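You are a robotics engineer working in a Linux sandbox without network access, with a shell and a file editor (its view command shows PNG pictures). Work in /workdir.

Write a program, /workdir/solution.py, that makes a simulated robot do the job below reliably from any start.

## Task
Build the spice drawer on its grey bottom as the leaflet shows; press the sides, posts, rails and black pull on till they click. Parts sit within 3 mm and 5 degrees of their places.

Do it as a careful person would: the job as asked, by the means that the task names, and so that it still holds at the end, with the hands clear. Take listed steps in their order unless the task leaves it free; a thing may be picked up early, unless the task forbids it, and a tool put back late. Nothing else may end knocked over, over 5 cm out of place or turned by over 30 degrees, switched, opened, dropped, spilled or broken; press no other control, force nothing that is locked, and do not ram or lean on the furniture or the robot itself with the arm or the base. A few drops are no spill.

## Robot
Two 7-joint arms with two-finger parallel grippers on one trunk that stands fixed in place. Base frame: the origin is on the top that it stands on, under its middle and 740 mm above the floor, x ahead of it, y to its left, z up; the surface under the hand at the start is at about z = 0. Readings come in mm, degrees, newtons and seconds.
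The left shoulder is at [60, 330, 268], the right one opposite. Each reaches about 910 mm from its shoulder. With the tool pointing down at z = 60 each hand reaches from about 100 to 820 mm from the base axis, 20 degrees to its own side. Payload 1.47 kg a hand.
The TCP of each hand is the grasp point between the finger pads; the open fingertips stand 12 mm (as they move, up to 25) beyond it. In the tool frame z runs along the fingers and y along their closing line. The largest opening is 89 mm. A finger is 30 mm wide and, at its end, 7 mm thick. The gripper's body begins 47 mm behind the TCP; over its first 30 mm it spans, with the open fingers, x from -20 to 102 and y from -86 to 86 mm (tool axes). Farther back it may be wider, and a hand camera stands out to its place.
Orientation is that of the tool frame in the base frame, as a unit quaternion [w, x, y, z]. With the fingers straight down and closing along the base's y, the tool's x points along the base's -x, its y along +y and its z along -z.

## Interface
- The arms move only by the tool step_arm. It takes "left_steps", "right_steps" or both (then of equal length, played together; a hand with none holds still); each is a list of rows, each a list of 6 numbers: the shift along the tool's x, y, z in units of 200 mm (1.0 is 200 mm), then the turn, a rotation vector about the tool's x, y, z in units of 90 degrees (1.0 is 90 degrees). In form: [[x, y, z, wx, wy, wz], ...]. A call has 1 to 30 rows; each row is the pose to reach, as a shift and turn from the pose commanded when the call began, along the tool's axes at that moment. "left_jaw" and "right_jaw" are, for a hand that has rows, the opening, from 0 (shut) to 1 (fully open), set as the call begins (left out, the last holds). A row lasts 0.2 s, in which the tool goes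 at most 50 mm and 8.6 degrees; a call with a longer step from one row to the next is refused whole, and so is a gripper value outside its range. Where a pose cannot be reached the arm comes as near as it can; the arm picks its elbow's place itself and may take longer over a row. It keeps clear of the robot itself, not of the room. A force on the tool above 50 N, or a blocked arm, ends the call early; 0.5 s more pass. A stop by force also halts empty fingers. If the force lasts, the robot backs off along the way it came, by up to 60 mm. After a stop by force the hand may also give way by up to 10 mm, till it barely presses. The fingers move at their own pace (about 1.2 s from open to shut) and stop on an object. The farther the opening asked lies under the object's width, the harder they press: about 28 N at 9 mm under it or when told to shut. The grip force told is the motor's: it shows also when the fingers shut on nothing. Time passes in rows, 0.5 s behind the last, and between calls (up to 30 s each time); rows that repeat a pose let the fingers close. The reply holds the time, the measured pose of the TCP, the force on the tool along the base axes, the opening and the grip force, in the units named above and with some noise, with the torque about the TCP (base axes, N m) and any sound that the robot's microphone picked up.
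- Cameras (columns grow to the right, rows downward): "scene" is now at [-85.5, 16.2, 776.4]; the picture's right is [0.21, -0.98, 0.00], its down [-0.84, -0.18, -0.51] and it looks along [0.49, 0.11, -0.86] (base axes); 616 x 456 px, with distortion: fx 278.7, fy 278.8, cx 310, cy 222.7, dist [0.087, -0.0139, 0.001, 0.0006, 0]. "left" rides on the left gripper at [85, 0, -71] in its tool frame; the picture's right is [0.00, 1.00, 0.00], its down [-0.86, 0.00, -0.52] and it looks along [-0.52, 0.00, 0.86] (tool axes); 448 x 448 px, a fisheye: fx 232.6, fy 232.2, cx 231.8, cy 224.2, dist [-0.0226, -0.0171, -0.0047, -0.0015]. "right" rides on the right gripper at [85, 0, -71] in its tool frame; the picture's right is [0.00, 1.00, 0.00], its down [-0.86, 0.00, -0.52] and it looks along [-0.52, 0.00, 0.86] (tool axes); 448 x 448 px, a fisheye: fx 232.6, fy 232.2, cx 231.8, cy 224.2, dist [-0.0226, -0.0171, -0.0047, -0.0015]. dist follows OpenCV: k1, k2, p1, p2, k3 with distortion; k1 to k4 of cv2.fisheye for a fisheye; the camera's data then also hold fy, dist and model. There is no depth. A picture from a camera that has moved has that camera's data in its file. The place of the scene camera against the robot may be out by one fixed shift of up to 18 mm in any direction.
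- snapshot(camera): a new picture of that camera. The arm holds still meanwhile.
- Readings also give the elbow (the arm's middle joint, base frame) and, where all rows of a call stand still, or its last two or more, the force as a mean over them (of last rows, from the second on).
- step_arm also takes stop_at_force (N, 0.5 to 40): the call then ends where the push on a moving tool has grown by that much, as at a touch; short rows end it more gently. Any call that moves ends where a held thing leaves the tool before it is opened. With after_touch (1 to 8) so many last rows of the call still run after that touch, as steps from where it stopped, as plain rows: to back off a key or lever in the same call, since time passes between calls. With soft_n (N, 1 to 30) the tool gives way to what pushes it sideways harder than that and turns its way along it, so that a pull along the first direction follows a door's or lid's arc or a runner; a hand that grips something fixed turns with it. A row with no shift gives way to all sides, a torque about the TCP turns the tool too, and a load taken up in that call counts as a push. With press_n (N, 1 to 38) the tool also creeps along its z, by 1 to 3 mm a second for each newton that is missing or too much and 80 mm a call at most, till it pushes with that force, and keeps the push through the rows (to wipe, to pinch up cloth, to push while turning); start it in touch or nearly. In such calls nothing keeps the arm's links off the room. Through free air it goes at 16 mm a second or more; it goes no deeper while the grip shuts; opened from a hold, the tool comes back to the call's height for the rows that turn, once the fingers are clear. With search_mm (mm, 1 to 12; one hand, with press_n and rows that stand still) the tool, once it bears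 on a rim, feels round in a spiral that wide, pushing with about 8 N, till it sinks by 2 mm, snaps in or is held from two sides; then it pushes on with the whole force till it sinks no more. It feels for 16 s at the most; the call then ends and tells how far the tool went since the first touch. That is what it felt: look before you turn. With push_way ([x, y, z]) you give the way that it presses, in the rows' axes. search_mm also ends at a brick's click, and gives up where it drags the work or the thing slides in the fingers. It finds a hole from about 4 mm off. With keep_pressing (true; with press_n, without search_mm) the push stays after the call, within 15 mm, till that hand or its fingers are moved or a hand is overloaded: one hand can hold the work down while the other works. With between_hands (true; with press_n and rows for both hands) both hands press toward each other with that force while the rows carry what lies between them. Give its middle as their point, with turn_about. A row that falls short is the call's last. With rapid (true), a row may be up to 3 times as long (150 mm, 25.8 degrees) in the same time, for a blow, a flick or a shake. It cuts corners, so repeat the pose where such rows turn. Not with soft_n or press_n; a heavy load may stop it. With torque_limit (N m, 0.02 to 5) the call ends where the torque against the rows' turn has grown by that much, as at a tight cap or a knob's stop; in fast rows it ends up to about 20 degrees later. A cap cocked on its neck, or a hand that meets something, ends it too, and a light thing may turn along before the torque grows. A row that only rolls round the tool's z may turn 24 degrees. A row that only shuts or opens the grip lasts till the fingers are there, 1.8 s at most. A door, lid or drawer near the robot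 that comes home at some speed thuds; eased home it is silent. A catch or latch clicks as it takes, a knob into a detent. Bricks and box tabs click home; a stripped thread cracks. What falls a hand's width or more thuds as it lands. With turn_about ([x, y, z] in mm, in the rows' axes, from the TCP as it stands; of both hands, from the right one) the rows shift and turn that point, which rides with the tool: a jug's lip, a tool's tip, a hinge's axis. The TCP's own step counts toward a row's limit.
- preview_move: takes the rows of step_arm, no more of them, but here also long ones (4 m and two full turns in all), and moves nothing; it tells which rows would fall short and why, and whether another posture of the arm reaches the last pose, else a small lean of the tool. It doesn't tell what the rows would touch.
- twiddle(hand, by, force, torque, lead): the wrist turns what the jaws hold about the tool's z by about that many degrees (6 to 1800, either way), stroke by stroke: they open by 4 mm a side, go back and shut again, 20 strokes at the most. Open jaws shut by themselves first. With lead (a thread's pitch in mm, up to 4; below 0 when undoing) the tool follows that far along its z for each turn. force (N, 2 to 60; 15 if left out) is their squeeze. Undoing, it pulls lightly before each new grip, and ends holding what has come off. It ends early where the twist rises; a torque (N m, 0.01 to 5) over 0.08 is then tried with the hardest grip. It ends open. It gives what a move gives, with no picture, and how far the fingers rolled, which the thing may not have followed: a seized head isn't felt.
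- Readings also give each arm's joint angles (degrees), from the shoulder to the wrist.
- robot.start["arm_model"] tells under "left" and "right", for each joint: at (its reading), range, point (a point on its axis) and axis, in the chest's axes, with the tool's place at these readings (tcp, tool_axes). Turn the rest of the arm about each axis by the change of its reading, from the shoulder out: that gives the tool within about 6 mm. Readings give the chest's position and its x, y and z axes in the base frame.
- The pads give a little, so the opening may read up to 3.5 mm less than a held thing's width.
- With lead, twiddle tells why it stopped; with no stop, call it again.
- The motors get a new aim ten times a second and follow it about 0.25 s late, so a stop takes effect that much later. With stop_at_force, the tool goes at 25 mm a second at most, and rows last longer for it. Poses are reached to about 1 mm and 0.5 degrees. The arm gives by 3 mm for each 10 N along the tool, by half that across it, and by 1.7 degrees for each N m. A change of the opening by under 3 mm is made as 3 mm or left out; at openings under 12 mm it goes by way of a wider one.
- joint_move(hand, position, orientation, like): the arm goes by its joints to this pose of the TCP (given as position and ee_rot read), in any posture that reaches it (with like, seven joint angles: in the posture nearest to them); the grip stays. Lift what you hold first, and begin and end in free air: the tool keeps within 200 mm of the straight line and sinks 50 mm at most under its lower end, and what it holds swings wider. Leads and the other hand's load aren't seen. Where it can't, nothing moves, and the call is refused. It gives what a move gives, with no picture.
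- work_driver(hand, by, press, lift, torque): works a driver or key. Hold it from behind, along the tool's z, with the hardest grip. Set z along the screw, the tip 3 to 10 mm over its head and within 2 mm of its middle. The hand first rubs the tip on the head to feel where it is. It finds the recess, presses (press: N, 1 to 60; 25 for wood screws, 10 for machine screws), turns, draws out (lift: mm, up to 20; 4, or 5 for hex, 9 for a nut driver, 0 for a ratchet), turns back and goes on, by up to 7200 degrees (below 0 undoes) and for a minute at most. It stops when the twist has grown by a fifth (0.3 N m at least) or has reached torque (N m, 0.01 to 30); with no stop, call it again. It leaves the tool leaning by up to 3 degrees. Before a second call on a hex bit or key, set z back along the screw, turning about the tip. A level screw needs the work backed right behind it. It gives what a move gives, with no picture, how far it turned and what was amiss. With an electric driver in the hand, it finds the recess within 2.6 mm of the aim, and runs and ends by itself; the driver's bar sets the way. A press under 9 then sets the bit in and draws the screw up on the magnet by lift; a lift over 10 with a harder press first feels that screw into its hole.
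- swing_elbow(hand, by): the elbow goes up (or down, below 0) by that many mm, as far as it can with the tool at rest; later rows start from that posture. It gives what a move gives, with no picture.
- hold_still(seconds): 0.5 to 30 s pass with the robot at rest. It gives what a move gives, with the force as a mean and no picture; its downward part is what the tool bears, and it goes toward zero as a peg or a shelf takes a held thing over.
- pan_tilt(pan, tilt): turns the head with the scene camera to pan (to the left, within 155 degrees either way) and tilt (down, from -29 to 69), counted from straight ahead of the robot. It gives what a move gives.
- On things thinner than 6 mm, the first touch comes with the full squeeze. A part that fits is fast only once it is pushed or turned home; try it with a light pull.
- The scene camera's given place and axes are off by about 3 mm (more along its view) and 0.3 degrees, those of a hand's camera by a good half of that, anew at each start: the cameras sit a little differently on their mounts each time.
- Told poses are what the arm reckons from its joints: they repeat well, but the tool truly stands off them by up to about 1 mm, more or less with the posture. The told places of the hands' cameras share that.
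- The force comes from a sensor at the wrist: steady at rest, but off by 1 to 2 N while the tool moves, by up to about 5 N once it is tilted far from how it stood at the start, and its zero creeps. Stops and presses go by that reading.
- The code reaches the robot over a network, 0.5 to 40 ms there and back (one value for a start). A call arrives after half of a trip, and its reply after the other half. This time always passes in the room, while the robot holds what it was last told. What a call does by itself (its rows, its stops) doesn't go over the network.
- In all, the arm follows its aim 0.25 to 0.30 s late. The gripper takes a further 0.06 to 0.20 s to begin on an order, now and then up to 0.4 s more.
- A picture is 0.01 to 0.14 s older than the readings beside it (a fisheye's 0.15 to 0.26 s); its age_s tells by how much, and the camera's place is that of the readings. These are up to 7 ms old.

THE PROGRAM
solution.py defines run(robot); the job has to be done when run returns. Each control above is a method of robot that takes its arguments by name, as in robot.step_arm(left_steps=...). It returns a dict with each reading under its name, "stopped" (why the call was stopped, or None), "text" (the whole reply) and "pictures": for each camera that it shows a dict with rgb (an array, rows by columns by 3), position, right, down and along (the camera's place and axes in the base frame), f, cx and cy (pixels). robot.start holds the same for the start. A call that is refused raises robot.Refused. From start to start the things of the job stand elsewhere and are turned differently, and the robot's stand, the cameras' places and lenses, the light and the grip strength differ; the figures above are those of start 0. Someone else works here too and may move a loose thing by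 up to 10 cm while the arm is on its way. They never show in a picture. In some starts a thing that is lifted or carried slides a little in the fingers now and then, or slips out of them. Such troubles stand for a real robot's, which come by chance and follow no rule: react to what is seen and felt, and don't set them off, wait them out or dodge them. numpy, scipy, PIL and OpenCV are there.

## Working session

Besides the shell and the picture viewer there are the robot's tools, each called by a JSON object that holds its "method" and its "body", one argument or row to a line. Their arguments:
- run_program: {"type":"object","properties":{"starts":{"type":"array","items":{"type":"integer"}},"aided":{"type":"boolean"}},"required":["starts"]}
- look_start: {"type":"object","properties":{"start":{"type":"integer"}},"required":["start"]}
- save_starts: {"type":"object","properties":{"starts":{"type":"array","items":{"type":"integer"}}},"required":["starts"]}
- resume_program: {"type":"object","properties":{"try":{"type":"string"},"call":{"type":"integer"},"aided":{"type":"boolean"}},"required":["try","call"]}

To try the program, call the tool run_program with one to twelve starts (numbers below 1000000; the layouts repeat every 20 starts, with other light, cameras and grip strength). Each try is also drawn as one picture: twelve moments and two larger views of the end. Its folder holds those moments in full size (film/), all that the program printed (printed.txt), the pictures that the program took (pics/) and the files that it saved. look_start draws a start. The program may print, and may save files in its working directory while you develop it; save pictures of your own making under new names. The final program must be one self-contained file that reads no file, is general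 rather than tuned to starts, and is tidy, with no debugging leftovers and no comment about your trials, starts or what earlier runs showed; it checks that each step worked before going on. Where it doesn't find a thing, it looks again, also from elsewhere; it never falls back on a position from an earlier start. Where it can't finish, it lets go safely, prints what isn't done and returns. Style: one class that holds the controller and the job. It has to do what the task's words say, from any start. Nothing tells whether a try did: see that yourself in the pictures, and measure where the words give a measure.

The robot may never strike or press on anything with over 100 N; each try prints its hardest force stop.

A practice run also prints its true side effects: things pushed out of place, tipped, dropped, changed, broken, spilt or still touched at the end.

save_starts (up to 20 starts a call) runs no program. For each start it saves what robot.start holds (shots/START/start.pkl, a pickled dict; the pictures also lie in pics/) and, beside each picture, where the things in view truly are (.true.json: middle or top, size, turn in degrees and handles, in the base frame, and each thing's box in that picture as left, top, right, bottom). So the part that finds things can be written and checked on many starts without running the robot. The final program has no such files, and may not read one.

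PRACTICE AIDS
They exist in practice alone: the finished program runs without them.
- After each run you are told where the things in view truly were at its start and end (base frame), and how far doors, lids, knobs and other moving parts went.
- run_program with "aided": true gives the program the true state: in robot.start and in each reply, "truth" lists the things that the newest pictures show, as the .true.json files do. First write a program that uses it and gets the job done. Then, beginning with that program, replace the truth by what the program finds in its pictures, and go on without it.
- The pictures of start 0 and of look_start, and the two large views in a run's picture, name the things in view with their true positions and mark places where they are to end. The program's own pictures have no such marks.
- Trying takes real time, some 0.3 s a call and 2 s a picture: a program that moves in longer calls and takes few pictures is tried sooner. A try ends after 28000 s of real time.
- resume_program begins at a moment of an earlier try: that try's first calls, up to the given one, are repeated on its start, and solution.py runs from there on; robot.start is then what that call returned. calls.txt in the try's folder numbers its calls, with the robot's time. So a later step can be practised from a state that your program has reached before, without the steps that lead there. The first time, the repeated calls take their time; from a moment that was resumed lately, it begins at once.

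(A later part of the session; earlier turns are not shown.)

```bash
cd /workdir; sed -n 420,830p dev/sol.py
```

```text
        raise RuntimeError('the grey bottom is not to be seen')

    def calibrate(self, hand):
        """Finds how the camera sits on the hand, by looking at the bottom from two heights and both ways round.

        The arms do not quite agree on where things are, so each keeps its own place of the drawer.
        """
        drawer = self.drawer[hand]
        self.travel(hand, drawer @ pose(z=200) @ DOWN, FULL_OPENING)
        views = [self.look(hand)]
        low = drawer @ pose(z=120) @ DOWN
        for yaw in (-90, 90):
            self.go(hand, low, turned(low, yaw), turn=23, hold=2)
            views.append(self.look(hand))
        self.go(hand, low, turn=23)
        for reach in (7, 0):
            fits = [fit(view, BOTTOM.strokes, drawer, (reach, reach, reach / 2, 0, 0, 0), (5, 5, 4, 0.3, 0.3, 1), []) for view in views]
            self.sightings[hand] = [(view, f, drawer, False) for view, f in zip(views, fits) if f.score > 0.5]
            if len(self.sightings[hand]) < len(views):
                raise RuntimeError(f'the {hand} camera does not make out the bottom')
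            drawer = drawer @ self.solve_mount(hand)
        self.drawer[hand] = drawer

    def solve_mount(self, hand):
        """Sets the camera's mount to what explains its sightings best; returns the bottom's shift that goes with it."""
        def misses(x):
            errors = [x[:6] * [0.3, 0.3, 0.3, 8, 8, 8], x[9:]]
            for view, f, T, in_hand in self.sightings[hand]:
                T = T @ (pose(x[9], 0, x[10]) if in_hand else pose(x[6], x[7], yaw=x[8]))
                uv = project(view, moved(T, f.strokes[:, 3]), view.told @ pose(*x[:6]))
                errors.append(((uv - f.seen) * f.normal).sum(1) * np.sqrt(f.trust))
            return np.concatenate(errors)

        x = least_squares(misses, np.zeros(11), loss='soft_l1').x
        self.mount[hand] = pose(*x[:6])
        for view, *_ in self.sightings[hand]:
            view.eye = view.told @ self.mount[hand]
        return pose(x[6], x[7], yaw=x[8])

    def built(self, names=('',)):
        """The edges of the bottom and of the parts that are in, as far as their names match."""
        pieces = [('bottom', BOTTOM.strokes)] + [(p.name, moved(p.seat, p.shape.strokes)) for p in self.parts if p.done]
        return np.concatenate([strokes for name, strokes in pieces if any(n in name for n in names)])

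    def see_drawer(self, view, part):
        """Measures the drawer anew, and most closely the parts that the given one goes into."""
        solids = self.solids(view)
        whole = fit(view, self.built(), self.drawer[view.hand], (3, 3, 0, 0, 0, 0.6), (2, 2, 0.6, 0.05, 0.05, 0.4), solids)
        if whole.score < 0.5:
            return None
        self.drawer[view.hand] = at_height(levelled(whole.pose), BOTTOM_TOP)
        close = fit(view, self.built(part.guides), whole.pose, [0] * 6, (0.4, 0.4, 0.1, 0, 0, 0.08), solids)
        return levelled((close if close.score > 0.5 else whole).pose @ part.seat)

    def calibrate_on(self, part):
        """A part between the pads shows where they are in the picture, which the bottom alone cannot."""
        view = self.look(part.hand)
        T = view.tool @ inv(part.grip)
        f = fit(view, part.shape.strokes, T, (2, 1.5, 0, 0, 0, 0), (1.5, 0.7, 0.3, 0, 0.1, 0.2), [(T, part.shape.boxes)])
        if f.score > 0.6:
            self.sightings[view.hand].append((view, f, T, True))
            self.solve_mount(view.hand)

    def locate(self, part):
        """Looks for a part in its rack, from a second side if need be; tells whether it is there."""
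        fits, spin = [], part.shape is not POST
        for x, z, yaw in ((0 if spin else -60, 70, 8), (-25, 95, -12)):
            self.travel(part.hand, turned(pose(x, 0, z) @ part.home @ part.grip, yaw), part.width + 16)
            view = self.look(part.hand)
            fits.append(fit(view, part.shape.strokes, part.home, (5, 3, 0, 0, 0, spin), (3, 2, 0.5, 0, 0, spin),
                            self.solids(view, part) + [(part.home, part.shape.boxes)]))
            if fits[-1].score > 0.6:
                break
        best = max(fits, key=lambda f: f.score)
        if best.score > 0.45:
            part.home = part.place = levelled(best.pose)
        return best.score > 0.45

    # Handling

    def seat(self, part):
        return self.drawer[part.hand] @ part.seat

    def choose_grip(self, part):
        """The tool's pose on the part: upright, or leaning where the arm would else be folded too tightly."""
        def room(T):
            return norm((T[:3, 3] - 247 * T[:3, 2])[:2] - SHOULDER[part.hand])

        grips = [pose(part.grasp[0], 0, part.grasp[1] + 0.26 * abs(lean), pitch=lean) @ DOWN for lean in (0, 8, -8, 15, -15)]
        return max(grips, key=lambda G: min(228, room(part.home @ G), room(self.seat(part) @ G)))

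    def grip(self, part, place):
        """Brings the open fingers over the part at that place and shuts them; tells whether they have got it."""
        hand, T = part.hand, place @ part.grip
        if self.go(hand, T, step=5, stop_at_force=8):
            self.set_jaw(hand, 0)
        if not self.holding(part):
            self.set_jaw(hand, part.width + 16)
            self.go(hand, raised(T, 40))
            return False
        slip = figures(inv(place) @ pose(*self.tool(hand)[:3, 3] - T[:3, 3]) @ place)
        self.held, part.grip = part, pose(slip[0], 0, slip[2]) @ part.grip
        return True

    def pick(self, part):
        """Takes the part out of its rack."""
        hand = part.hand
        self.straighten(hand)
        part.grip = self.choose_grip(part)
        if not self.locate(part):
            return False
        self.go(hand, raised(part.home @ part.grip, 27))
        if not self.grip(part, part.home):
            return False
        self.go(hand, raised(self.aim[hand], 16), step=8)
        if len(self.sightings[hand]) == 3 and self.holding(part):
            self.calibrate_on(part)
        return True

    def holding(self, part):
        return (2 if part.shape is POST else part.width - 2.5) < self.reply[f'{part.hand}_width'] < part.width + 2.5

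    def safe_height(self, part):
        """The height at which the hand carries the part well clear of everything."""
        tops = [p.place[2, 3] for p in self.parts if p.done]
        return max(tops + [BOTTOM_TOP + 56]) + 35 - part.shape.boxes[:, 2].min() + part.grip[2, 3]

    def present(self, part, height):
        """Carries the part over its seat at that height and looks; returns the seat, or None if the part has slipped out."""
        hand = part.hand
        aside = 20 if part.seat[1, 3] < -100 or part.shape is FRONT else -20
        for shift, rise, yaw in ((aside, 26, 6), (-aside / 2, 45, -8), (aside, 80, 12)):
            rise += part.gates[0].height + 8 * (part.shape is FRONT)
            self.travel(hand, turned(raised(self.seat(part) @ pose(y=shift) @ part.grip, rise), yaw), height=height)
            height = 0
            if not self.holding(part):
                return None
            seat = self.see_drawer(self.look(hand), part)
            if seat is not None:
                return seat
        raise RuntimeError('the drawer is not to be made out')

    def feel(self, part, seat, gate, ends):
        """Puts the two ends of the part's leading edge at these offsets from the gate; returns the forces on them."""
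        hand = part.hand
        _, yaw, rise = np.degrees((ends[1] - ends[0]) / (2 * gate.half))
        edge = seat @ pose(*ends.mean(0) + (0, 0, gate.height + gate.edge), pitch=-rise, yaw=yaw)
        self.go(hand, edge @ pose(z=-gate.edge) @ part.grip)
        load = self.load(hand)
        torque = (1000 * load[3:] + np.cross(self.aim[hand][:3, 3] - edge[:3, 3], load[:3])) @ edge[:3, :3]
        return load[:3] @ edge[:3, :3] / 2 + np.outer((-1, 1), (0, torque[2], -torque[1])) / (2 * gate.half)

    def note_bearing(self, part, seat, gate, x):
        """The part bears on the gate's rim at x. If it seems to be elsewhere, it has turned or slid in the pads."""
        point = moved(inv(seat) @ self.tool(part.hand) @ inv(part.grip), np.array([x, 0, gate.edge]))
        lever = x - part.grip[0, 3]
        share = (gate.height + gate.edge - point[2]) / (lever ** 2 + 50 ** 2)
        part.grip = part.grip @ pose(z=PAD_MIDDLE + share * 50 ** 2, pitch=-math.degrees(share * lever)) @ pose(z=-PAD_MIDDLE)

    def lower(self, part, seat, gate, ends, lead, creep=0):
        """Takes the lead ends 5 mm into the gate, rubbing them about on its rim for as long as they bear.

        The part gives way to what guides it. With each rub it also creeps endwise, till it meets a wall.
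        """
        give = np.array([0.25, 0.2 + gate.half / 300, 0.15 + gate.half / 200])
        start, rubs, step = ends.mean(0), iter(gate.rubs), 2.2
        ends[lead, 1:] = start[1], -1.1
        while True:
            forces = self.feel(part, seat, gate, ends)
            _, across, up = forces[lead].sum(0)
            ends[:, 0] += give[0] * forces[:, 0].sum()
            ends[:, 1] += give[1] * (forces[:, 1] - forces[:, 1].clip(-0.25, 0.25))
            if up > max(0.7 / give[2], abs(across)):
                rub = next(rubs, None)
                if rub is None:
                    return False
                self.note_bearing(part, seat, gate, np.clip(forces[lead, 2] @ ENDS[lead] / up, -1, 1) * gate.half)
                ends[:, 0] = start[0] + rub[0] if rub[0] else np.clip(ends[:, 0] + creep, -3, 3)
                ends[lead, 1:], step = (start[1] + rub[1], -1.1), 1.1
            elif ends[lead[0], 2] > -4.5:
                ends[lead, 2] -= step
            else:
                return True

    def feel_through(self, part, seat, gate, first):
        """Works the part past a gate; returns the seat as it was felt, or None if the way in was not found.

        Between two walls, the first end goes in short of its wall and is then slid toward it to make room for the other.
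        """
        outward = ENDS[first]
        ends = np.array([[-outward * gate.short, 0, 6.0]] * 2)
        if not self.lower(part, seat, gate, ends, [first] if gate.short else [0, 1]):
            return None
        if gate.short:
            ends[:, 0] = outward * 0.1
            if not self.lower(part, seat, gate, ends, [1 - first], outward * 0.45):
                return None
            ends[:, 0] -= np.clip(ends[:, 0], *sorted((0, outward * 0.5)))
        return seat @ pose(*ends.mean(0)[:2], yaw=math.degrees(ENDS @ ends[:, 1] / (2 * gate.half)))

    def peck(self, part, seat, gate):
        """Presses the part down here and there till its chamfers find their way in; returns the seat as it was felt."""
        hand = part.hand
        for rub in gate.rubs:
            T = seat @ pose(*rub, gate.height) @ part.grip
            self.go(hand, raised(self.aim[hand], max(0, T[2, 3] + 1.5 - self.aim[hand][2, 3])), raised(T, 1.5))
            if norm(self.load(hand)[:3]) > 4 or not self.holding(part):
                break
            if self.press(hand, T, 10, reach=0.75 * gate.height) < -0.62 * gate.height:
                return pose(*(self.tool(hand) - seat @ part.grip)[:2, 3]) @ seat
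        return None

    def sound(self, part, rim):
        """Lowers the part step by step to just over a rim. If it has slid down in the pads, it touches early."""
        hand, T = part.hand, rim @ part.grip
        self.go(hand, raised(T, 21))
        self.go(hand, hold=1)
        self.settle(hand)
        self.tare(hand)
        for height in np.linspace(18, 3, 7):
            self.go(hand, raised(T, height))
            force = self.load(hand)[2]
            if force > 0.9:
                slid = self.tool(hand)[2, 3] - T[2, 3] + 0.2 * force
                part.grip = raised(part.grip, slid)
                self.go(hand, raised(T, slid + 4), hold=1)
                break
        self.settle(hand)
        self.tare(hand)

    def insert(self, part, seat, first):
        """Brings the part down to just over its seat; returns the seat as it was felt, or None if it does not go."""
        self.sound(part, seat @ pose(-3 * ENDS[first], 2.5 * (part.shape is FRONT), part.gates[0].height))
        if part.clicks:
            return self.peck(part, seat, part.gates[0])
        for gate, below in zip(part.gates, [g.height for g in part.gates[1:]] + [0]):
            seat = self.feel_through(part, seat, gate, first) if self.holding(part) else None
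            if seat is None or not self.go(part.hand, raised(seat @ part.grip, below + 2.5), step=5, stop_at_force=7):
                return None
        return seat

    def press(self, hand, T, limit, reach=16, slant=SLANTS[0], listen=False):
        """Presses down at T, harder and harder; returns the height over T that the tool got to, and ends pressing lightly.

        It stops at the force limit, at the reach, when the grip slips, or, if it listens, at a snap.
        The arm gives outward as it presses, so it is aimed inward by as much.
        """
        inward = SHOULDER[hand] - T[:2, 3]
        inward = inward * 0.19 / norm(inward) + slant / 6.7
        trim, force, depth, since = np.zeros(2), 0.0, -0.5, len(self.heard)
        while force < limit - 1 and (depth < reach or force > 3) and depth < reach + limit / 1.9 + 4:
            more = min(4 + force, 7, limit - force)
            depth += more / 1.9
            if not self.go(hand, pose(*inward * (force + more * min(1, 0.3 + force / 3)) + trim, -depth) @ T, step=1.9):
                break
            load = self.load(hand)
            slipping = force > 12 and load[2] < force + 0.2 * more - 0.5
            trim, force = trim + 0.08 * (load[:2] + slant * load[2]), max(load[2], 0.0)
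            if slipping or listen and self.heard[since:][-1:] == ['snap']:
                break
        height = self.tool(hand)[2, 3]
        if force > 5:
            self.go(hand, pose(*inward * 4 + trim / 2) @ at_height(T, height - 2), step=4)
        return height - T[2, 3]

    def push_home(self, part, force):
        """Presses a part on with the shut fingertips, which take more force than the grip does; tells whether it snapped.

        For as long as it springs open again, it is pressed at other spots and slants.
        """
        hand, since = part.hand, len(self.heard)
        lean = pose(*-part.grip[:3, 3]) @ part.grip
        tips = pose(z=FINGERTIPS + 15 * abs(lean[2, 0]) + 5) @ lean
        covered = any(p.done and p.shape is RAIL and p.guides == (part.name,) for p in self.parts)
        spots = [x for x in part.clicks if x > 120 or not covered]
        for x, slant in itertools.islice(zip(itertools.cycle(spots), itertools.cycle(SLANTS)), 8):
            T = part.place @ pose(x, 7 if part.shape is PULL else 0) @ tips
            near, latest = norm((self.aim[hand] - T)[:2, 3]) < 10, len(self.heard)
            self.travel(hand, raised(T, 4), 0, height=0 if near else BOTTOM_TOP + 135)
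            self.tare(hand)
            self.press(hand, T, force, slant=slant, listen=True)
            self.go(hand, raised(T, 6), hold=2)
            if self.heard[latest:][-1:] != ['pop'] or part.shape is RAIL or part.shape is PULL:
                break
        return 'snap' in self.heard[since:]

    def fasten(self):
        """Presses on again whatever has sprung open as the work went on; tells whether all joints are closed.

        The sides spring open most easily and are tried first. Each round presses harder and takes in more parts.
        """
        fastened = [part for part in self.parts if part.done and part.clicks]
        railed = [part.hand for part in fastened if part.shape is RAIL]
        sides = [part for part in fastened if 'bottom' in part.guides]
        posts = [part for part in fastened if part.shape is POST and part.hand not in railed]
        tops = [part for part in fastened if part.shape is RAIL or part.shape is PULL]
        for parts, force in ((sides, 14), (posts, 18), (sides, 20), (tops, 45), (sides, 14), (posts, 35), (sides, 32), (sides, 20)):
            for part in parts:
                if self.joints() < len(fastened):
                    self.push_home(part, force)
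        return self.joints() >= len(fastened)

    def check(self, part):
        """Looks whether the part sits where it belongs."""
        for rise, yaw in ((75, 8), (110, -10)):
            self.travel(part.hand, turned(raised(self.seat(part) @ part.grip, rise), yaw), part.width + 14, height=0)
            view = self.look(part.hand)
            seat = self.see_drawer(view, part)
            if seat is not None:
                f = fit(view, part.shape.strokes, seat, (2, 2, 0, 0, 0, 0), (1.5, 1.5, 1, 0, 0.5, 0.4), self.solids(view))
                if f.score > 0.5 and norm(f.pose[:3, 3] - seat[:3, 3]) < 3:
                    return True
        return False

    def put_back(self, part):
        """Stands the held part in its rack again and lets go."""
        hand, rim = part.hand, min(12, part.gates[0].height)
        self.travel(hand, raised(part.home @ part.grip, rim + 50), height=self.safe_height(part) + 25)
        self.sound(part, part.home @ pose(0, 3.5, rim))
        self.peck(part, part.home, Gate(rim))
        self.go(hand, raised(part.home @ part.grip, -4), step=3, stop_at_force=6)
        self.let_go(part, part.home)

    def let_go(self, part, place):
        self.set_jaw(part.hand, part.width + 14)
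        self.held, part.place = None, place
        self.go(part.hand, raised(self.aim[part.hand], 40))

    def bring_in(self, part, first):
        """Takes the held part to its seat, presses it down and lets go; tells whether it got there."""
        hand = part.hand
        for first, height in ((first, self.safe_height(part)), (1 - first, 0)):
            seen = self.present(part, height) if self.holding(part) else None
            if seen is None:
                return False
            seat = self.insert(part, seen, first)
            if seat is not None:
                self.go(hand, raised(seat @ part.grip, 1.5))
                self.press(hand, raised(seat @ part.grip, 0.5), 18 if part.clicks else 5, listen='bottom' in part.guides)
                self.let_go(part, seat)
                return True
            jammed = self.reply['stopped']
            self.go(hand, at_height(self.aim[hand], (seen @ part.grip)[2, 3] + part.gates[0].height + 24), step=8)
            if jammed:
                break
        return False

    def fit_part(self, part):
        for attempt in range(6):
            since = len(self.heard)
            if self.pick(part) and self.bring_in(part, 1 - attempt % 2):
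                if part.clicks:
                    part.done = 'snap' in self.heard[since:] or any(self.push_home(part, 45) for _ in range(2))
                else:
                    part.done = self.check(part)
                if part.done:
                    return
            if self.held and self.holding(part):
                self.put_back(part)
            else:
                self.held = None
                self.retrieve(part)
            self.fasten()
        raise RuntimeError(f'the {part.name} does not go in')

    def retrieve(self, part):
        raise RuntimeError(f'the {part.name} is lost')

    def build(self):
        for hand in SIGN:
            self.unwind(hand, self.parking(hand))
        self.find_bottom()
        for hand in ('right', 'left'):
            self.calibrate(hand)
        for part in self.parts:
            part.home = part.place = self.drawer[part.hand] @ part.rack
        for part in self.parts:
            self.fit_part(part)
            if part.name in ('right side', 'post 4', 'pull'):
                self.fasten()
        if self.joints() < sum(bool(part.clicks) for part in self.parts):
            raise RuntimeError('a joint does not stay closed')

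    def run(self):
        try:
            self.build()
        except (RuntimeError, self.robot.Refused) as trouble:
            print(f'Stopped: {trouble}.')
            if self.held:
                self.put_back(self.held)
        self.play({hand: self.way_home(hand) for hand in self.aim})
        missing = [part.name for part in self.parts if not part.done]
        print('Not done: ' + ', '.join(missing) if missing else 'The drawer is built.')


def run(robot):
    DrawerBuilder(robot).run()
```

```bash
cd /workdir; cat dev/search.py; echo ------; cat dev/rec.py; echo ------; cat dev/x4.py; echo ------; cat dev/x5.py; echo -----; cat dev/s1.py dev/cases.py
```

```text
OPT = Record(erase=1, base=0.3, n=40000, lo=14, neg=1.0, r=4.2, g=0)
def block(x0, x1, y0, y1, z0, z1):
    """The twelve edges of a box."""
    return board(x0, x1, y0, y1, z0) + board(x0, x1, y0, y1, z1) + [stroke((x, y, z0), (x, y, z1)) for x in (x0, x1) for y in (y0, y1)]


def uprights(spans, ys, z0, z1):
    return [stroke((x, y, z0), (x, y, z1)) for span in spans for x in span for y in ys]


def rod(x, z0, z1, radius):
    return [(stroke((x, 0, z0), (x, 0, z1)), r) for r in (-radius, radius)]


def solid(form, marks, rods=(), mirror=1, box=None):
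    box = form.boxes[0] if box is None else np.array(box)
    edges = [(e, 0) for e in ([] if form is POST else block(*box.ravel())) + marks] + list(rods)
    strokes = np.concatenate([e for e, _ in edges]) * [1, mirror, 1]
    way = strokes[:, -1] - strokes[:, 0]
    form.points, form.ways = strokes[:, 3], way / norm(way, axis=1, keepdims=True)
    form.radii = np.concatenate([[r] * len(e) for e, r in edges])
    form.weights = np.where(np.abs(form.points[:, 2] + 20) > 21, -OPT.neg, 1) if form is POST else np.ones(len(way))
    form.core = pose(*box.mean(1), pitch=90 * (form is POST))
    form.half = np.abs(np.ptp(box, axis=1) / 2 @ form.core[:3, :3])


for f, m in ((LEFT_SIDE, 1), (RIGHT_SIDE, -1)):
    solid(f, ring(-85, 0, 0, 2.6) + ring(85, 0, 0, 2.6) + uprights([(-121.2, -112.8), (111.7, 124.3)], [-7], -56, 0),
          rod(-90, -57, -65, 2.7) + rod(60, -57, -65, 2.7), m)
solid(BACK, uprights(SLOTS, [-6], -56, 0))
solid(FRONT, block(-120.5, 120.5, -26.7, -19.1, -95, -39) + uprights(SLOTS, [-26.7], -95, -39), box=[(-145, 145), (-9, 9), (-103, 0)])
solid(OAK, uprights([(x - 3.4, x + 3.4) for x in (-56, 0, 56)], (-3, 3), -22.5, 0))
solid(WALNUT, uprights(SLOTS, (-3, 3), -45, -22.5))
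solid(RAIL, ring(-85, 0, -13, 2.6) + ring(85, 0, -13, 2.6))
solid(PULL, [stroke((-60, y, -14.5), (60, y, -14.5)) for y in (-4.7, -2.2)])
def post_model(): solid(POST, [], [r for a in (14, 8, -8, -14, -20, -26, -42, -48) for r in rod(0, a, a - 6, OPT.r)] + rod(0, 0, -7, 2.2) + rod(0, -33, -40, 2.2), box=[(-5, 5), (-5, 5), (-40, 0)])
post_model()

KIT = np.reshape([(-999, 999, -999, 999, -99, -31), (-183, 147, -479, 479, -31, -16), (-130, 130, -131, 131, -16, 0), (-141, -38, -405, -388, -16, -4)]
                 + [(-131, 96, y - 10, y + 10, -16, -4) for y in (-190, 190)]
                 + [(x - 8, x + 8, y0, y1, -16, -4) for x in (-112, 76) for y0, y1 in ((213, 327), (-372, -213), (404, 457))]
                 + [(x - 8.5, x + 8.5, y - 8.5, y + 8.5, -16, -4) for x, y in ((32, -405), (87, -405), (72, 365), (117, 365))]
                 + [(x - 9, x + 9, y - 6, y + 6, -16, -4) for x in (-153, 17) for y in (363, -452)], (-1, 3, 2))


def cast(starts, ways, solids, margin=0.0):
    """How far along its way each ray first meets one of the solids."""
    reach = np.inf
    for T, boxes in solids:
        start, way = (np.moveaxis(np.float32(v), -1, 0).copy() for v in (moved(inv(T), starts), ways @ T[:3, :3] + 1e-9))
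        for box in np.float32(boxes + (margin, -margin)):
            a, b = (np.array([(box[k, end] - start[k]) / way[k] for k in range(3)]) for end in (0, 1))
            enter, leave = np.minimum(a, b).max(0), np.maximum(a, b).min(0)
            reach = np.where((enter < leave) & (leave > 0), np.minimum(reach, enter), reach)
    return reach


def poses(shifts, spins):
    T = np.tile(np.eye(4), (len(shifts), 1, 1))
    T[:, :3, :3], T[:, :3, 3] = Rotation.from_euler('xyz', spins, degrees=True).as_matrix(), shifts
    return T


def spread(T, points):
    return points @ np.swapaxes(T[..., :3, :3], -1, -2) + T[..., None, :3, 3]


class Relief:
    def __init__(self, solids):
        x, y = np.mgrid[0:700:2, -700:900:2]
        self.map = np.float32(200 - cast(np.stack([x, y, 0 * x + 200], -1), np.array([0, 0, -1]), solids))

    def over(self, points, margin=0):
        size = 1 + 2 * abs(margin)
        heights = cv2.morphologyEx(self.map, cv2.MORPH_DILATE if margin > 0 else cv2.MORPH_ERODE, np.ones((size, size)))
        i, j = np.rint(points[..., 0] / 2).astype(int), np.rint(points[..., 1] / 2 + 350).astype(int)
        return points[..., 2] - heights[i.clip(0, 349), j.clip(0, 799)]


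def prepare(view, solids):
    size = view.image.shape[0]
    flat = (np.mgrid[:size, :size].T - view.centre) / view.focal
    bent, angles = norm(flat, axis=-1) + 1e-9, np.linspace(0, 1.3, 99)
    angle = np.interp(bent, angles * np.polyval(view.lens, angles ** 2), angles)
    rays = np.dstack([flat * (np.sin(angle) / bent)[..., None], np.cos(angle)]) @ view.eye[:3, :3].T
    depth = np.float32(np.minimum(cast(view.eye[:3, 3], rays, solids), 999))
    known = cv2.dilate(np.uint8(np.abs(cv2.Laplacian(depth, -1)) > 0.002 * depth), np.ones((2, 2))) > 0
    free = in_sight(view, view.eye[:3, 3] + 200 * rays, [])
    dx, dy = (cv2.Sobel(view.image, -1, a, 1 - a) for a in (1, 0))
    thin = (cv2.Canny(np.int16(dx), np.int16(dy), OPT.lo, OPT.lo, L2gradient=True) > 0) & free
    if OPT.erase: thin &= ~known
    turn = np.arctan2(2 * (dx * dy).sum(-1), (dx * dx - dy * dy).sum(-1))
    weight = thin * sureness(np.hypot(norm(dx, axis=-1), norm(dy, axis=-1)) / 8, view.image)
    view.edges = [np.float32(weight * np.exp(-5 * (1 + np.cos(turn - k * np.pi / 6)))) for k in range(12)]
    view.depth, view.known = depth * free, known


def evidence(form, T, views, every, detail=False):
    points, ways, radii = form.points[::every], form.ways[::every], form.radii[::every]
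    P, W = spread(T, points), ways @ np.swapaxes(T[:, :3, :3], 1, 2)
    total = count = 0
    for view in views:
        eye = view.eye[:3, 3]
        aside = np.cross(W, P - eye)
        Q = P + aside * (radii / norm(aside, axis=-1))[..., None]
        uv = project(view, Q)
        way = project(view, Q + W) - uv
        u, v = np.moveaxis(np.rint(uv).astype(int).clip(0, len(view.depth) - 1), -1, 0)
        k = np.rint(np.arctan2(way[..., 1], way[..., 0]) * 12 / np.pi).astype(int) % 12
        seen = norm(Q - eye, axis=-1) < view.depth[v, u] + 4
        seen &= (radii != 0) | (cast(points, (eye - P) @ T[:, :3, :3], [(np.eye(4), form.boxes)], 0.5) > 1)
        w = form.weights[::every]; total = total + np.where(w > 0, view.map[k, v, u], w * np.maximum(view.map[k, v, u], 0)) * seen
        count = count + seen * (w > 0)
    return (total, count) if detail else total.sum(1)


def blur(view, width):
    lines = np.minimum([cv2.GaussianBlur(e, (0, 0), width) * 2.5 * width for e in view.edges], 1)
    view.map = lines - OPT.base * (1 - OPT.erase * np.minimum(1, cv2.GaussianBlur(np.float32(view.known), (0, 0), width)))


def hull(form):
    x, y, z = np.meshgrid(np.linspace(-1, 1, 1 + int(form.half[0] / 6) * 2), [-1, 1], [-1, 1])
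    return moved(form.core, np.stack([x, y, z], -1).reshape(-1, 3) * form.half * [1, 0.8, 0.9])


def anneal(form, T, views, relief, rng, stages):
    scale = np.r_[2.5, 1, 1, 57 / form.half[1:].max(), 57 / form.half[0], 57 / form.half[0]]
    points = hull(form)
    for width, keep, rounds in stages:
        for view in views:
            blur(view, width)
        every = max(1, min(int(width * 1.4) | 1, len(form.points) // 24 | 1))

        def merit(T):
            score = np.concatenate([evidence(form, part, views, every) for part in np.array_split(T, 1 + len(T) // 2000)]) * every
            if relief:
                P = spread(T, points)
                off = np.maximum(-relief.over(P, -1).min(1), relief.over(P, 2).min(1))
                score -= 0.1 * np.abs(score) * np.maximum(0, off - 2 - width).clip(0, 9)
            return score

        score = merit(T)
        best = np.argsort(-score)[:keep]
        T, score = T[best], score[best]
        tries = 1 + 1500 // len(T)
        for _ in range(rounds):
            step = rng.normal(size=(tries * len(T), 6)) * scale * width * rng.uniform(0, 1.6, (tries * len(T), 1))
            step *= rng.random(step.shape) < 0.6
            new = np.tile(T, (tries, 1, 1)) @ form.core @ poses(step[:, :3], step[:, 3:]) @ inv(form.core)
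            new, scores = np.r_[T, new], np.r_[score, merit(new)]
            best = scores.reshape(-1, len(T)).argmax(0) * len(T) + np.arange(len(T))
            T, score = new[best], scores[best]
    return T[np.argsort(-score)], np.sort(score)[::-1]


def variants(form, T):
    flips = [pose(roll=roll, yaw=yaw) for roll in range(0, 360, 90 if form is RAIL else 180) for yaw in (0, 180)]
    return np.concatenate([T @ form.core @ F @ inv(form.core) for F in flips])


def search(form, centre, views, solids, rng):
    relief = Relief(solids)
    for view in views:
        prepare(view, solids)
    n = OPT.n
    wild = rng.random((n, 3)) < (0.4, 0.3, 0.5)
    spins = np.where(wild, rng.uniform(-1, 1, (n, 3)) * (180, 85 if form is POST else 20, 180),
                     rng.integers(0, 4, (n, 3)) * (90, 0, 180) + rng.normal(size=(n, 3)) * (0, 0, 15))
    T = poses(centre + rng.normal(size=(n, 3)) * (60, 70, 0), spins) @ inv(form.core)
    T[:, 2, 3] -= np.concatenate([relief.over(spread(part, hull(form)), -1).min(1) for part in np.array_split(T, 20)])
    T, score = anneal(form, T, views, relief, rng, ((6, 2000, 6), (4, 700, 6), (2.5, 150, 8), (1.5, 30, 8)))
    T, score = anneal(form, variants(form, T[:4]), views, relief, rng, ((1.5, 32, 8), (1, 8, 12)))
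    total, count = evidence(form, T[:1], views, 1, True)
    return Record(pose=T[0], score=score[0], share=total.sum() / count.sum() + OPT.base, count=count.sum(), all=T, scores=score)
------


# ---- development only
import pickle, sys, time
np.set_printoptions(precision=2, suppress=True, linewidth=170)
_LOG = open('dev.txt', 'w')
def say(*a): print(*a, file=_LOG, flush=True)
class Rec:
    def __init__(s, r): s.r = r; s.start = r.start; s.Refused = r.Refused; s.f = open('rec.pkl', 'wb'); pickle.dump(r.start, s.f); s.n = 0; s.truth = None
    def __getattr__(s, name):
        def call(**kw):
            out = getattr(s.r, name)(**kw); s.n += 1
            pickle.dump((name, kw, out), s.f); s.f.flush()
            if out.get('truth'): s.truth = out['truth']
            if out.get('heard'): say('      heard', out['heard'], out.get('time_s'))
            if out.get('stopped'): say('      STOP', out['stopped'])
            if 'out of reach' in out.get('text', ''): say('      SHORT', [l for l in out['text'].split('\n') if 'out of reach' in l])
            return out
        return call
_fit = fit
def fit(view, strokes, T, span, slack, solids):
    f = _fit(view, strokes, T, span, slack, solids)
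    who = sys._getframe(1).f_code.co_name
    if who not in ('<listcomp>', 'attempt', 'find_bottom', 'calibrate'): say('   fit', who, figures(inv(T) @ f.pose), '%.2f' % f.score, len(getattr(f, 'hits', ())))
    return f
class Lost(Exception): pass
class Dev(DrawerBuilder):
    def go(s, hand, *a, **k):
        ok = super().go(hand, *a, **k)
        fr = sys._getframe(1); who = fr.f_code.co_name; l = fr.f_locals
        if who == 'press' and 'height' not in l: say('     #%d press' % s.robot.n, (s.tool(hand) - l['T'])[:3, 3].round(1), s.load(hand)[:3].round(1))
        if who == 'sound' and l.get('height') == 3: say('     #%d insert' % s.robot.n, 'err', figures(s.held.grip @ inv(s.aim[hand]) @ s.tool(hand) @ inv(s.held.grip)), s.load(hand)[:3].round(1))
        return ok
    def feel(s, part, seat, gate, ends):
        o = super().feel(part, seat, gate, ends)
        M = inv(seat) @ s.tool(part.hand) @ inv(part.grip)
        e = moved(M, np.array([[-gate.half, 0, gate.edge], [gate.half, 0, gate.edge]])) - [[-gate.half, 0, gate.edge + gate.height], [gate.half, 0, gate.edge + gate.height]]
        f = lambda a: ' '.join('%4.1f' % v for v in a)
        say('     #%d g%g aim' % (s.robot.n, gate.height), f(np.delete(ends.T.ravel(), 1)), '| is', f(np.delete(e.T.ravel(), 1)), '| F', f(np.r_[o[:, 0].sum(), o.T.ravel()[2:]]))
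        return o
    def fit_part(s, part):
        say(part.name, s.reply['time_s'], '#%d' % s.robot.n); 
        try: super().fit_part(part)
        except Lost:
            say('LOST', part.name, '#%d' % s.robot.n); h = part.hand; s.held = None; p = s.tool(h)[:3, 3]
            for dx, dy in ((0, 0), (-40, 90 * SIGN[h])):
                s.travel(h, pose(330 + dx, p[1] + dy, 230) @ DOWN, FULL_OPENING); s.look(h)
                say('   survey #%d' % s.robot.n, [(t['name'], t['centre'], t['yaw'], t['tilt']) for t in s.robot.truth if t['name'].split()[-1] in part.name and (not 'divider' in part.name or t['name'][:3] == part.name[:3])])
            raise RuntimeError('lost')
        if STOP_AFTER == part.name: raise RuntimeError('dev stop')
    def solve_mount(s, hand):
        r = super().solve_mount(hand); say('   mount', hand, figures(s.mount[hand]), ); return r
    def insert(s, part, seat, first=0):
        r = super().insert(part, seat, first); say('   felt', None if r is None else figures(inv(seat) @ r), 'grip', figures(part.grip @ DOWN)); return r
    def sound(s, part, rim):
        z = part.grip[2, 3]; super().sound(part, rim)
        if part.grip[2, 3] != z: say('   SLID by touch %.1f #%d' % (part.grip[2, 3] - z, s.robot.n))
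    def holding(s, part):
        ok = super().holding(part)
        if not ok and s.held is part and sys._getframe(1).f_code.co_name != 'grip':
            say('   NOT HOLDING in', sys._getframe(1).f_code.co_name, s.reply[part.hand + '_width'])
            if s.robot.truth and SURVEY: raise Lost
        return ok
    def see_drawer(s, view, part):
        if s.robot.truth and s.held:
            N = view.tool @ inv(part.grip)
            t = min(s.robot.truth, key=lambda t: norm(np.array(t['centre']) - N[:3, 3] + (0, 0, 20)))
            say('   TRUE', t['name'], moved(inv(N), np.array(t['centre'], float)).round(1), 'tilt', t.get('tilt'))
        return super().see_drawer(view, part)
    def fasten(s):
        say('FASTEN', s.joints(), s.reply['time_s'], '#%d' % s.robot.n); r = super().fasten(); say('   fastened', r, s.joints()); return r
    def check(s, part):
        r = super().check(part)
        if not r: say('   CHECK FAILED')
        return r
    def straighten(s, hand):
        n = s.robot.n; super().straighten(hand)
        if s.robot.n > n: say('   straightened', np.round(s.reply[hand + '_joint angles']))
    def put_back(s, part):
        say('   SET DOWN #%d' % s.robot.n); super().put_back(part)
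    def push_home(s, part, *a):
        say('   push_home', part.name, a, 0); return super().push_home(part, *a)
STOP_AFTER = None; SURVEY = False
def run(robot):
    Dev(Rec(robot)).run()
def resumed(robot):
    b = Dev(Rec(robot)); d = pickle.load(open('/workdir/dev/state.pkl', 'rb'))
    for p, q in zip(b.parts, d.pop('parts')): p.__dict__.update(q)
    held = d.pop('held'); b.held = next((p for p in b.parts if p.name == held), None); b.__dict__.update(d)
    return b
------
def jm(b, hand, T, like):
    b.take(b.robot.joint_move(hand=hand, position=T[:3, 3].tolist(), like=like, orientation=np.roll(Rotation.from_matrix(T[:3, :3]).as_quat(), 1).tolist()))
    b.aim[hand] = T
    say('  jm', hand, b.reply['time_s'], np.round(b.reply[hand + '_joint angles']), figures(inv(T) @ b.tool(hand)))
def run(robot):
    b = Dev(Rec(robot))
    for hand in SIGN: b.unwind(hand, b.parking(hand))
    b.find_bottom()
    for hand in ('right', 'left'): b.calibrate(hand)
    for part in b.parts: part.home = part.place = b.drawer[part.hand] @ part.rack
    k = int(b.drawer['left'][1, 3] + 25) // 50
    names = {2: ('right rail', 'back'), 3: ('pull',)}[k]
    for name in names:
        part = next(p for p in b.parts if p.name == name); hand = part.hand; vise = OTHER[hand]; s = SIGN[hand]
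        say(name, '#%d' % b.robot.n)
        if name == 'pull':
          for rail, at in ((b.parts[2], pose(0, 60, 56)), (b.parts[-2], pose(0, -40, 13))):
            b.pick(rail); T = b.drawer['right'] @ at @ rail.grip; b.travel('right', raised(T, 10)); b.go('right', T, step=3, stop_at_force=5); b.let_go(rail, T @ inv(rail.grip))
        assert b.pick(part)
        b.travel(hand, pose(380, 60 * s, 330) @ DOWN, height=330)
        O = pose(380, 0, 300, yaw=-90 * s) @ pose(pitch=90)
        O[:3, :3] = np.transpose([(0, 0, -1), np.cross((0, -s, 0), (0, 0, -1)), (0, -s, 0)])
        jm(b, hand, O, [17, -10, 0, 149, 103, 79, 40])
        b.look(hand)
        H = O @ inv(part.grip); box = part.shape.boxes[0]
        top = moved(H, np.array([box[0, 0] - 3, box[1].mean(), box[2].mean()]))
        V = lambda yaw, up=0: pose(*top + (0, 0, up), yaw=s * yaw) @ DOWN
        b.set_jaw(vise, part.width + 24)
        b.unwind(vise, V(90, 50)); say('  vise', np.round(b.reply[vise + '_joint angles']))
        b.go(vise, hold=2); b.look(vise)
        say('  down', b.go(vise, V(90), step=5, stop_at_force=8), figures(inv(V(90)) @ b.tool(vise)))
        b.set_jaw(vise, 0); say('  shut', b.reply[vise + '_width'], b.load(vise), b.load(hand))
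        b.set_jaw(hand, FULL_OPENING)
        b.go(hand, O @ pose(z=-130), hold=2); say('  off', b.reply[vise + '_width'], b.load(vise), np.round(b.reply[hand + '_joint angles']))
        b.go(hand, O @ pose(-75, 0, -50), hold=2)
        for yaw in (180, 135, 90, 45, 0, -45, -90):
            b.go(vise, V(yaw), turn=23, hold=2); b.look(hand); say('  yaw', yaw, '#%d' % b.robot.n, np.round(b.reply[vise + '_joint angles']))
        b.go(hand, O @ pose(110, 0, -20, pitch=-50), hold=2); b.look(hand); say('under #%d' % b.robot.n); b.go(hand, O @ pose(-60, 0, -70))
        b.go(vise, V(0), V(90), turn=23, hold=2)
        b.go(hand, O @ pose(z=-40), jaws={hand: part.width + 24})
        say('  in', b.go(hand, O, step=5, stop_at_force=8), figures(inv(O) @ b.tool(hand)))
        b.set_jaw(hand, 0); say('  shut', b.reply[hand + '_width'], b.load(vise), b.load(hand))
        b.set_jaw(vise, part.width + 24)
        b.go(vise, V(90, 50)); b.unwind(vise, b.parking(vise))
        b.unwind(hand, pose(380, 60 * s, 330) @ DOWN)
        b.put_back(part)
        say('  back', b.locate(part), figures(inv(b.drawer[hand] @ part.rack) @ part.home))
    b.play({hand: b.way_home(hand) for hand in b.aim})
------
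def run(robot):
    b = Dev(Rec(robot))
    for hand in SIGN: b.unwind(hand, b.parking(hand))
    b.find_bottom()
    for hand in ('right', 'left'): b.calibrate(hand)
    for part in b.parts: part.home = part.place = b.drawer[part.hand] @ part.rack
    rng = np.random.default_rng(int(np.asarray(robot.start['pictures']['scene']['rgb']).sum()))
    c = lambda *a: a[rng.integers(len(a))]
    names = c(['left side', 'oak divider 3'], ['front', 'left rail'], ['oak divider 2', 'front']) + c(['right side', 'back'], ['walnut divider 2', 'back'], ['back']) + ['right rail', 'pull']
    out = open('cases.pkl', 'wb')
    for name in names:
        part = next(p for p in b.parts if p.name == name); hand = part.hand
        say(name, '#%d' % b.robot.n)
        try:
            if not b.pick(part): say('  no pick'); continue
            T = part.home @ part.grip; u = rng.uniform
            small = any(part.shape is f for f in (POST, RAIL, PULL))
            T = raised(T, u(60, 100) if small else u(65, 100))
            b.go(hand, T)
            T = pose(u(-25, 25), u(-25, 25) - SIGN[hand] * (45 * (name == 'front' or small) + 130 * (name == 'back') + 20 * (name == 'right rail')), 0) @ T @ pose(roll=u(-25, 25), pitch=u(-6, 6), yaw=u(-25, 25))
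            b.go(hand, T); b.set_jaw(hand, FULL_OPENING); b.held = None
            C = pose(max(300, T[0, 3]), T[1, 3], 200) @ DOWN
            b.travel(hand, C, 0); views = []
            for yaw in (-105, -35, 35, 105):
                b.go(hand, turned(C, yaw), turn=23, hold=2); v = b.look(hand); v.truth = b.robot.truth; views.append(v)
            b.go(hand, C, turn=23)
            for v in views: v.image = v.image.astype(np.float16)
            pickle.dump(dict(name=name, centre=C, views=[v.__dict__ for v in views], drawer=b.drawer[hand], places={p.name: p.place for p in b.parts}), out); out.flush()
            part.place = raised(part.place, -500)
        except RuntimeError as e: say('  err', e)
    b.play({hand: b.way_home(hand) for hand in b.aim})
-----
from cases import *
import time
m=mod('sol.py','search.py'); parts={p.name:p for p in m.leaflet()}
for a in sys.argv[2:]:
    if '=' in a: k,v=a.split('='); setattr(m.OPT,k,eval(v))
m.post_model(); ims=[]; ok=n=0; found={}
def solids(c): return [(c.drawer,m.KIT)]+[(T,parts[k].shape.boxes) for k,T in c.places.items() if k!=c.name and T[2,3]>-100]+[(T,parts[k].shape.boxes) for (r,k),T in found.items() if r==c.id[:7] and k!=c.name]
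def draw(c,v,form,T,half=150):
    im=cv2.resize(gam(v.image),None,fx=2,fy=2,interpolation=cv2.INTER_CUBIC)
    P=m.moved(T,form.points); ok=m.in_sight(v,P,[(T,form.boxes)])|(form.radii!=0)
    for u in m.project(v,P)[ok]: cv2.circle(im,tuple(np.rint(u*2+.5).astype(int)),1,(0,0,255),-1)
    u,w=(m.project(v,np.array(c.true['centre'],float) if c.true else (T@form.core)[:3,3])*2).astype(int)
    im=cv2.resize(np.pad(im,((half*2,)*2,(half*2,)*2,(0,0)))[w:w+4*half,u:u+4*half],(380,380),interpolation=cv2.INTER_AREA); cv2.putText(im,c.id,(3,16),0,.55,(0,255,255),1); return im
if __name__=='__main__':
  for c in cases(sys.argv[1]):
    if getattr(m.OPT,'only','') not in c.name+c.id: continue
    form=parts[c.name].shape; t=time.time()
    f=m.search(form,c.centre[:3,3],c.views,solids(c),np.random.default_rng(getattr(m.OPT,'seed',0)))
    C=f.pose@form.core; err=C[:3,3]-c.true['centre'] if c.true else np.zeros(3)+np.nan
    good=np.linalg.norm(err)<(12 if form is m.FRONT or 'side' in c.name else 5); ok+=good; n+=1; found[c.id[:7],c.name]=f.pose
    print(c.id,'%-16s'%c.name,'ok ' if good else 'BAD',err,'tilt %3.0f/%s'%(np.degrees(np.arccos(f.pose[2,2])),c.true and c.true['tilt']),'score %.0f share %.2f n %d'%(f.score,f.share,f.count),'%.0fs'%(time.time()-t),flush=True)
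    if not good or getattr(m.OPT,'all',0): ims.append(draw(c,c.views[1],form,f.pose,60 if form is m.POST else 140))
  print(ok,'of',n)
  if ims: cam.sheet(ims[:20],5,getattr(m.OPT,'out','a'))
import sys, pickle, glob, types, numpy as np
sys.path.insert(0,'/workdir/dev')
from types import SimpleNamespace as Record
import cam, cv2
np.set_printoptions(precision=1,suppress=True,linewidth=170)
def mod(*files):
    m=types.ModuleType('m'); exec('\n'.join(open('/workdir/dev/'+f).read() for f in files or ('sol.py',)),m.__dict__); return m
KIND={'post':'post','side':'side','back':'back','front':'front','oak':'oak div','walnut':'walnut','rail':'gallery','pull':'pull'}
def cases(pat='*'):
    for f in sorted(glob.glob(f'/workdir/data/{pat}.pkl')):
        h=open(f,'rb'); i=0
        while True:
            try: c=Record(**pickle.load(h))
            except EOFError: break
            c.id=f.split('/')[-1][:-4].replace('_start','_')+'_%d'%i; i+=1
            c.views=[Record(**v) for v in c.views]
            for v in c.views: v.image=v.image.astype(np.float32)
            key=next(v for k,v in KIND.items() if k in c.name)
            ts=[t for v in c.views for t in v.truth if key in t['name'] and (key!='side' or c.name[:4] in t['name'])]
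            others=[T[:2,3] for n,T in c.places.items() if n!=c.name and T[2,3]>-100 and n.split()[0 if key!='gallery' else -1]==c.name.split()[0 if key!='gallery' else -1]]
            ts=[t for t in ts if all(np.linalg.norm(t['centre'][:2]-o)>6 for o in others) and abs(t['centre'][1]-c.centre[1,3])<200]
            c.true=min(ts,key=lambda t:np.linalg.norm(t['centre'][:2]-c.centre[:2,3])) if ts else None
            yield c
def gam(im,g=.75): return np.ascontiguousarray((255*(np.clip(im,0,255)/255.)**g).astype(np.uint8)[...,::-1])
```

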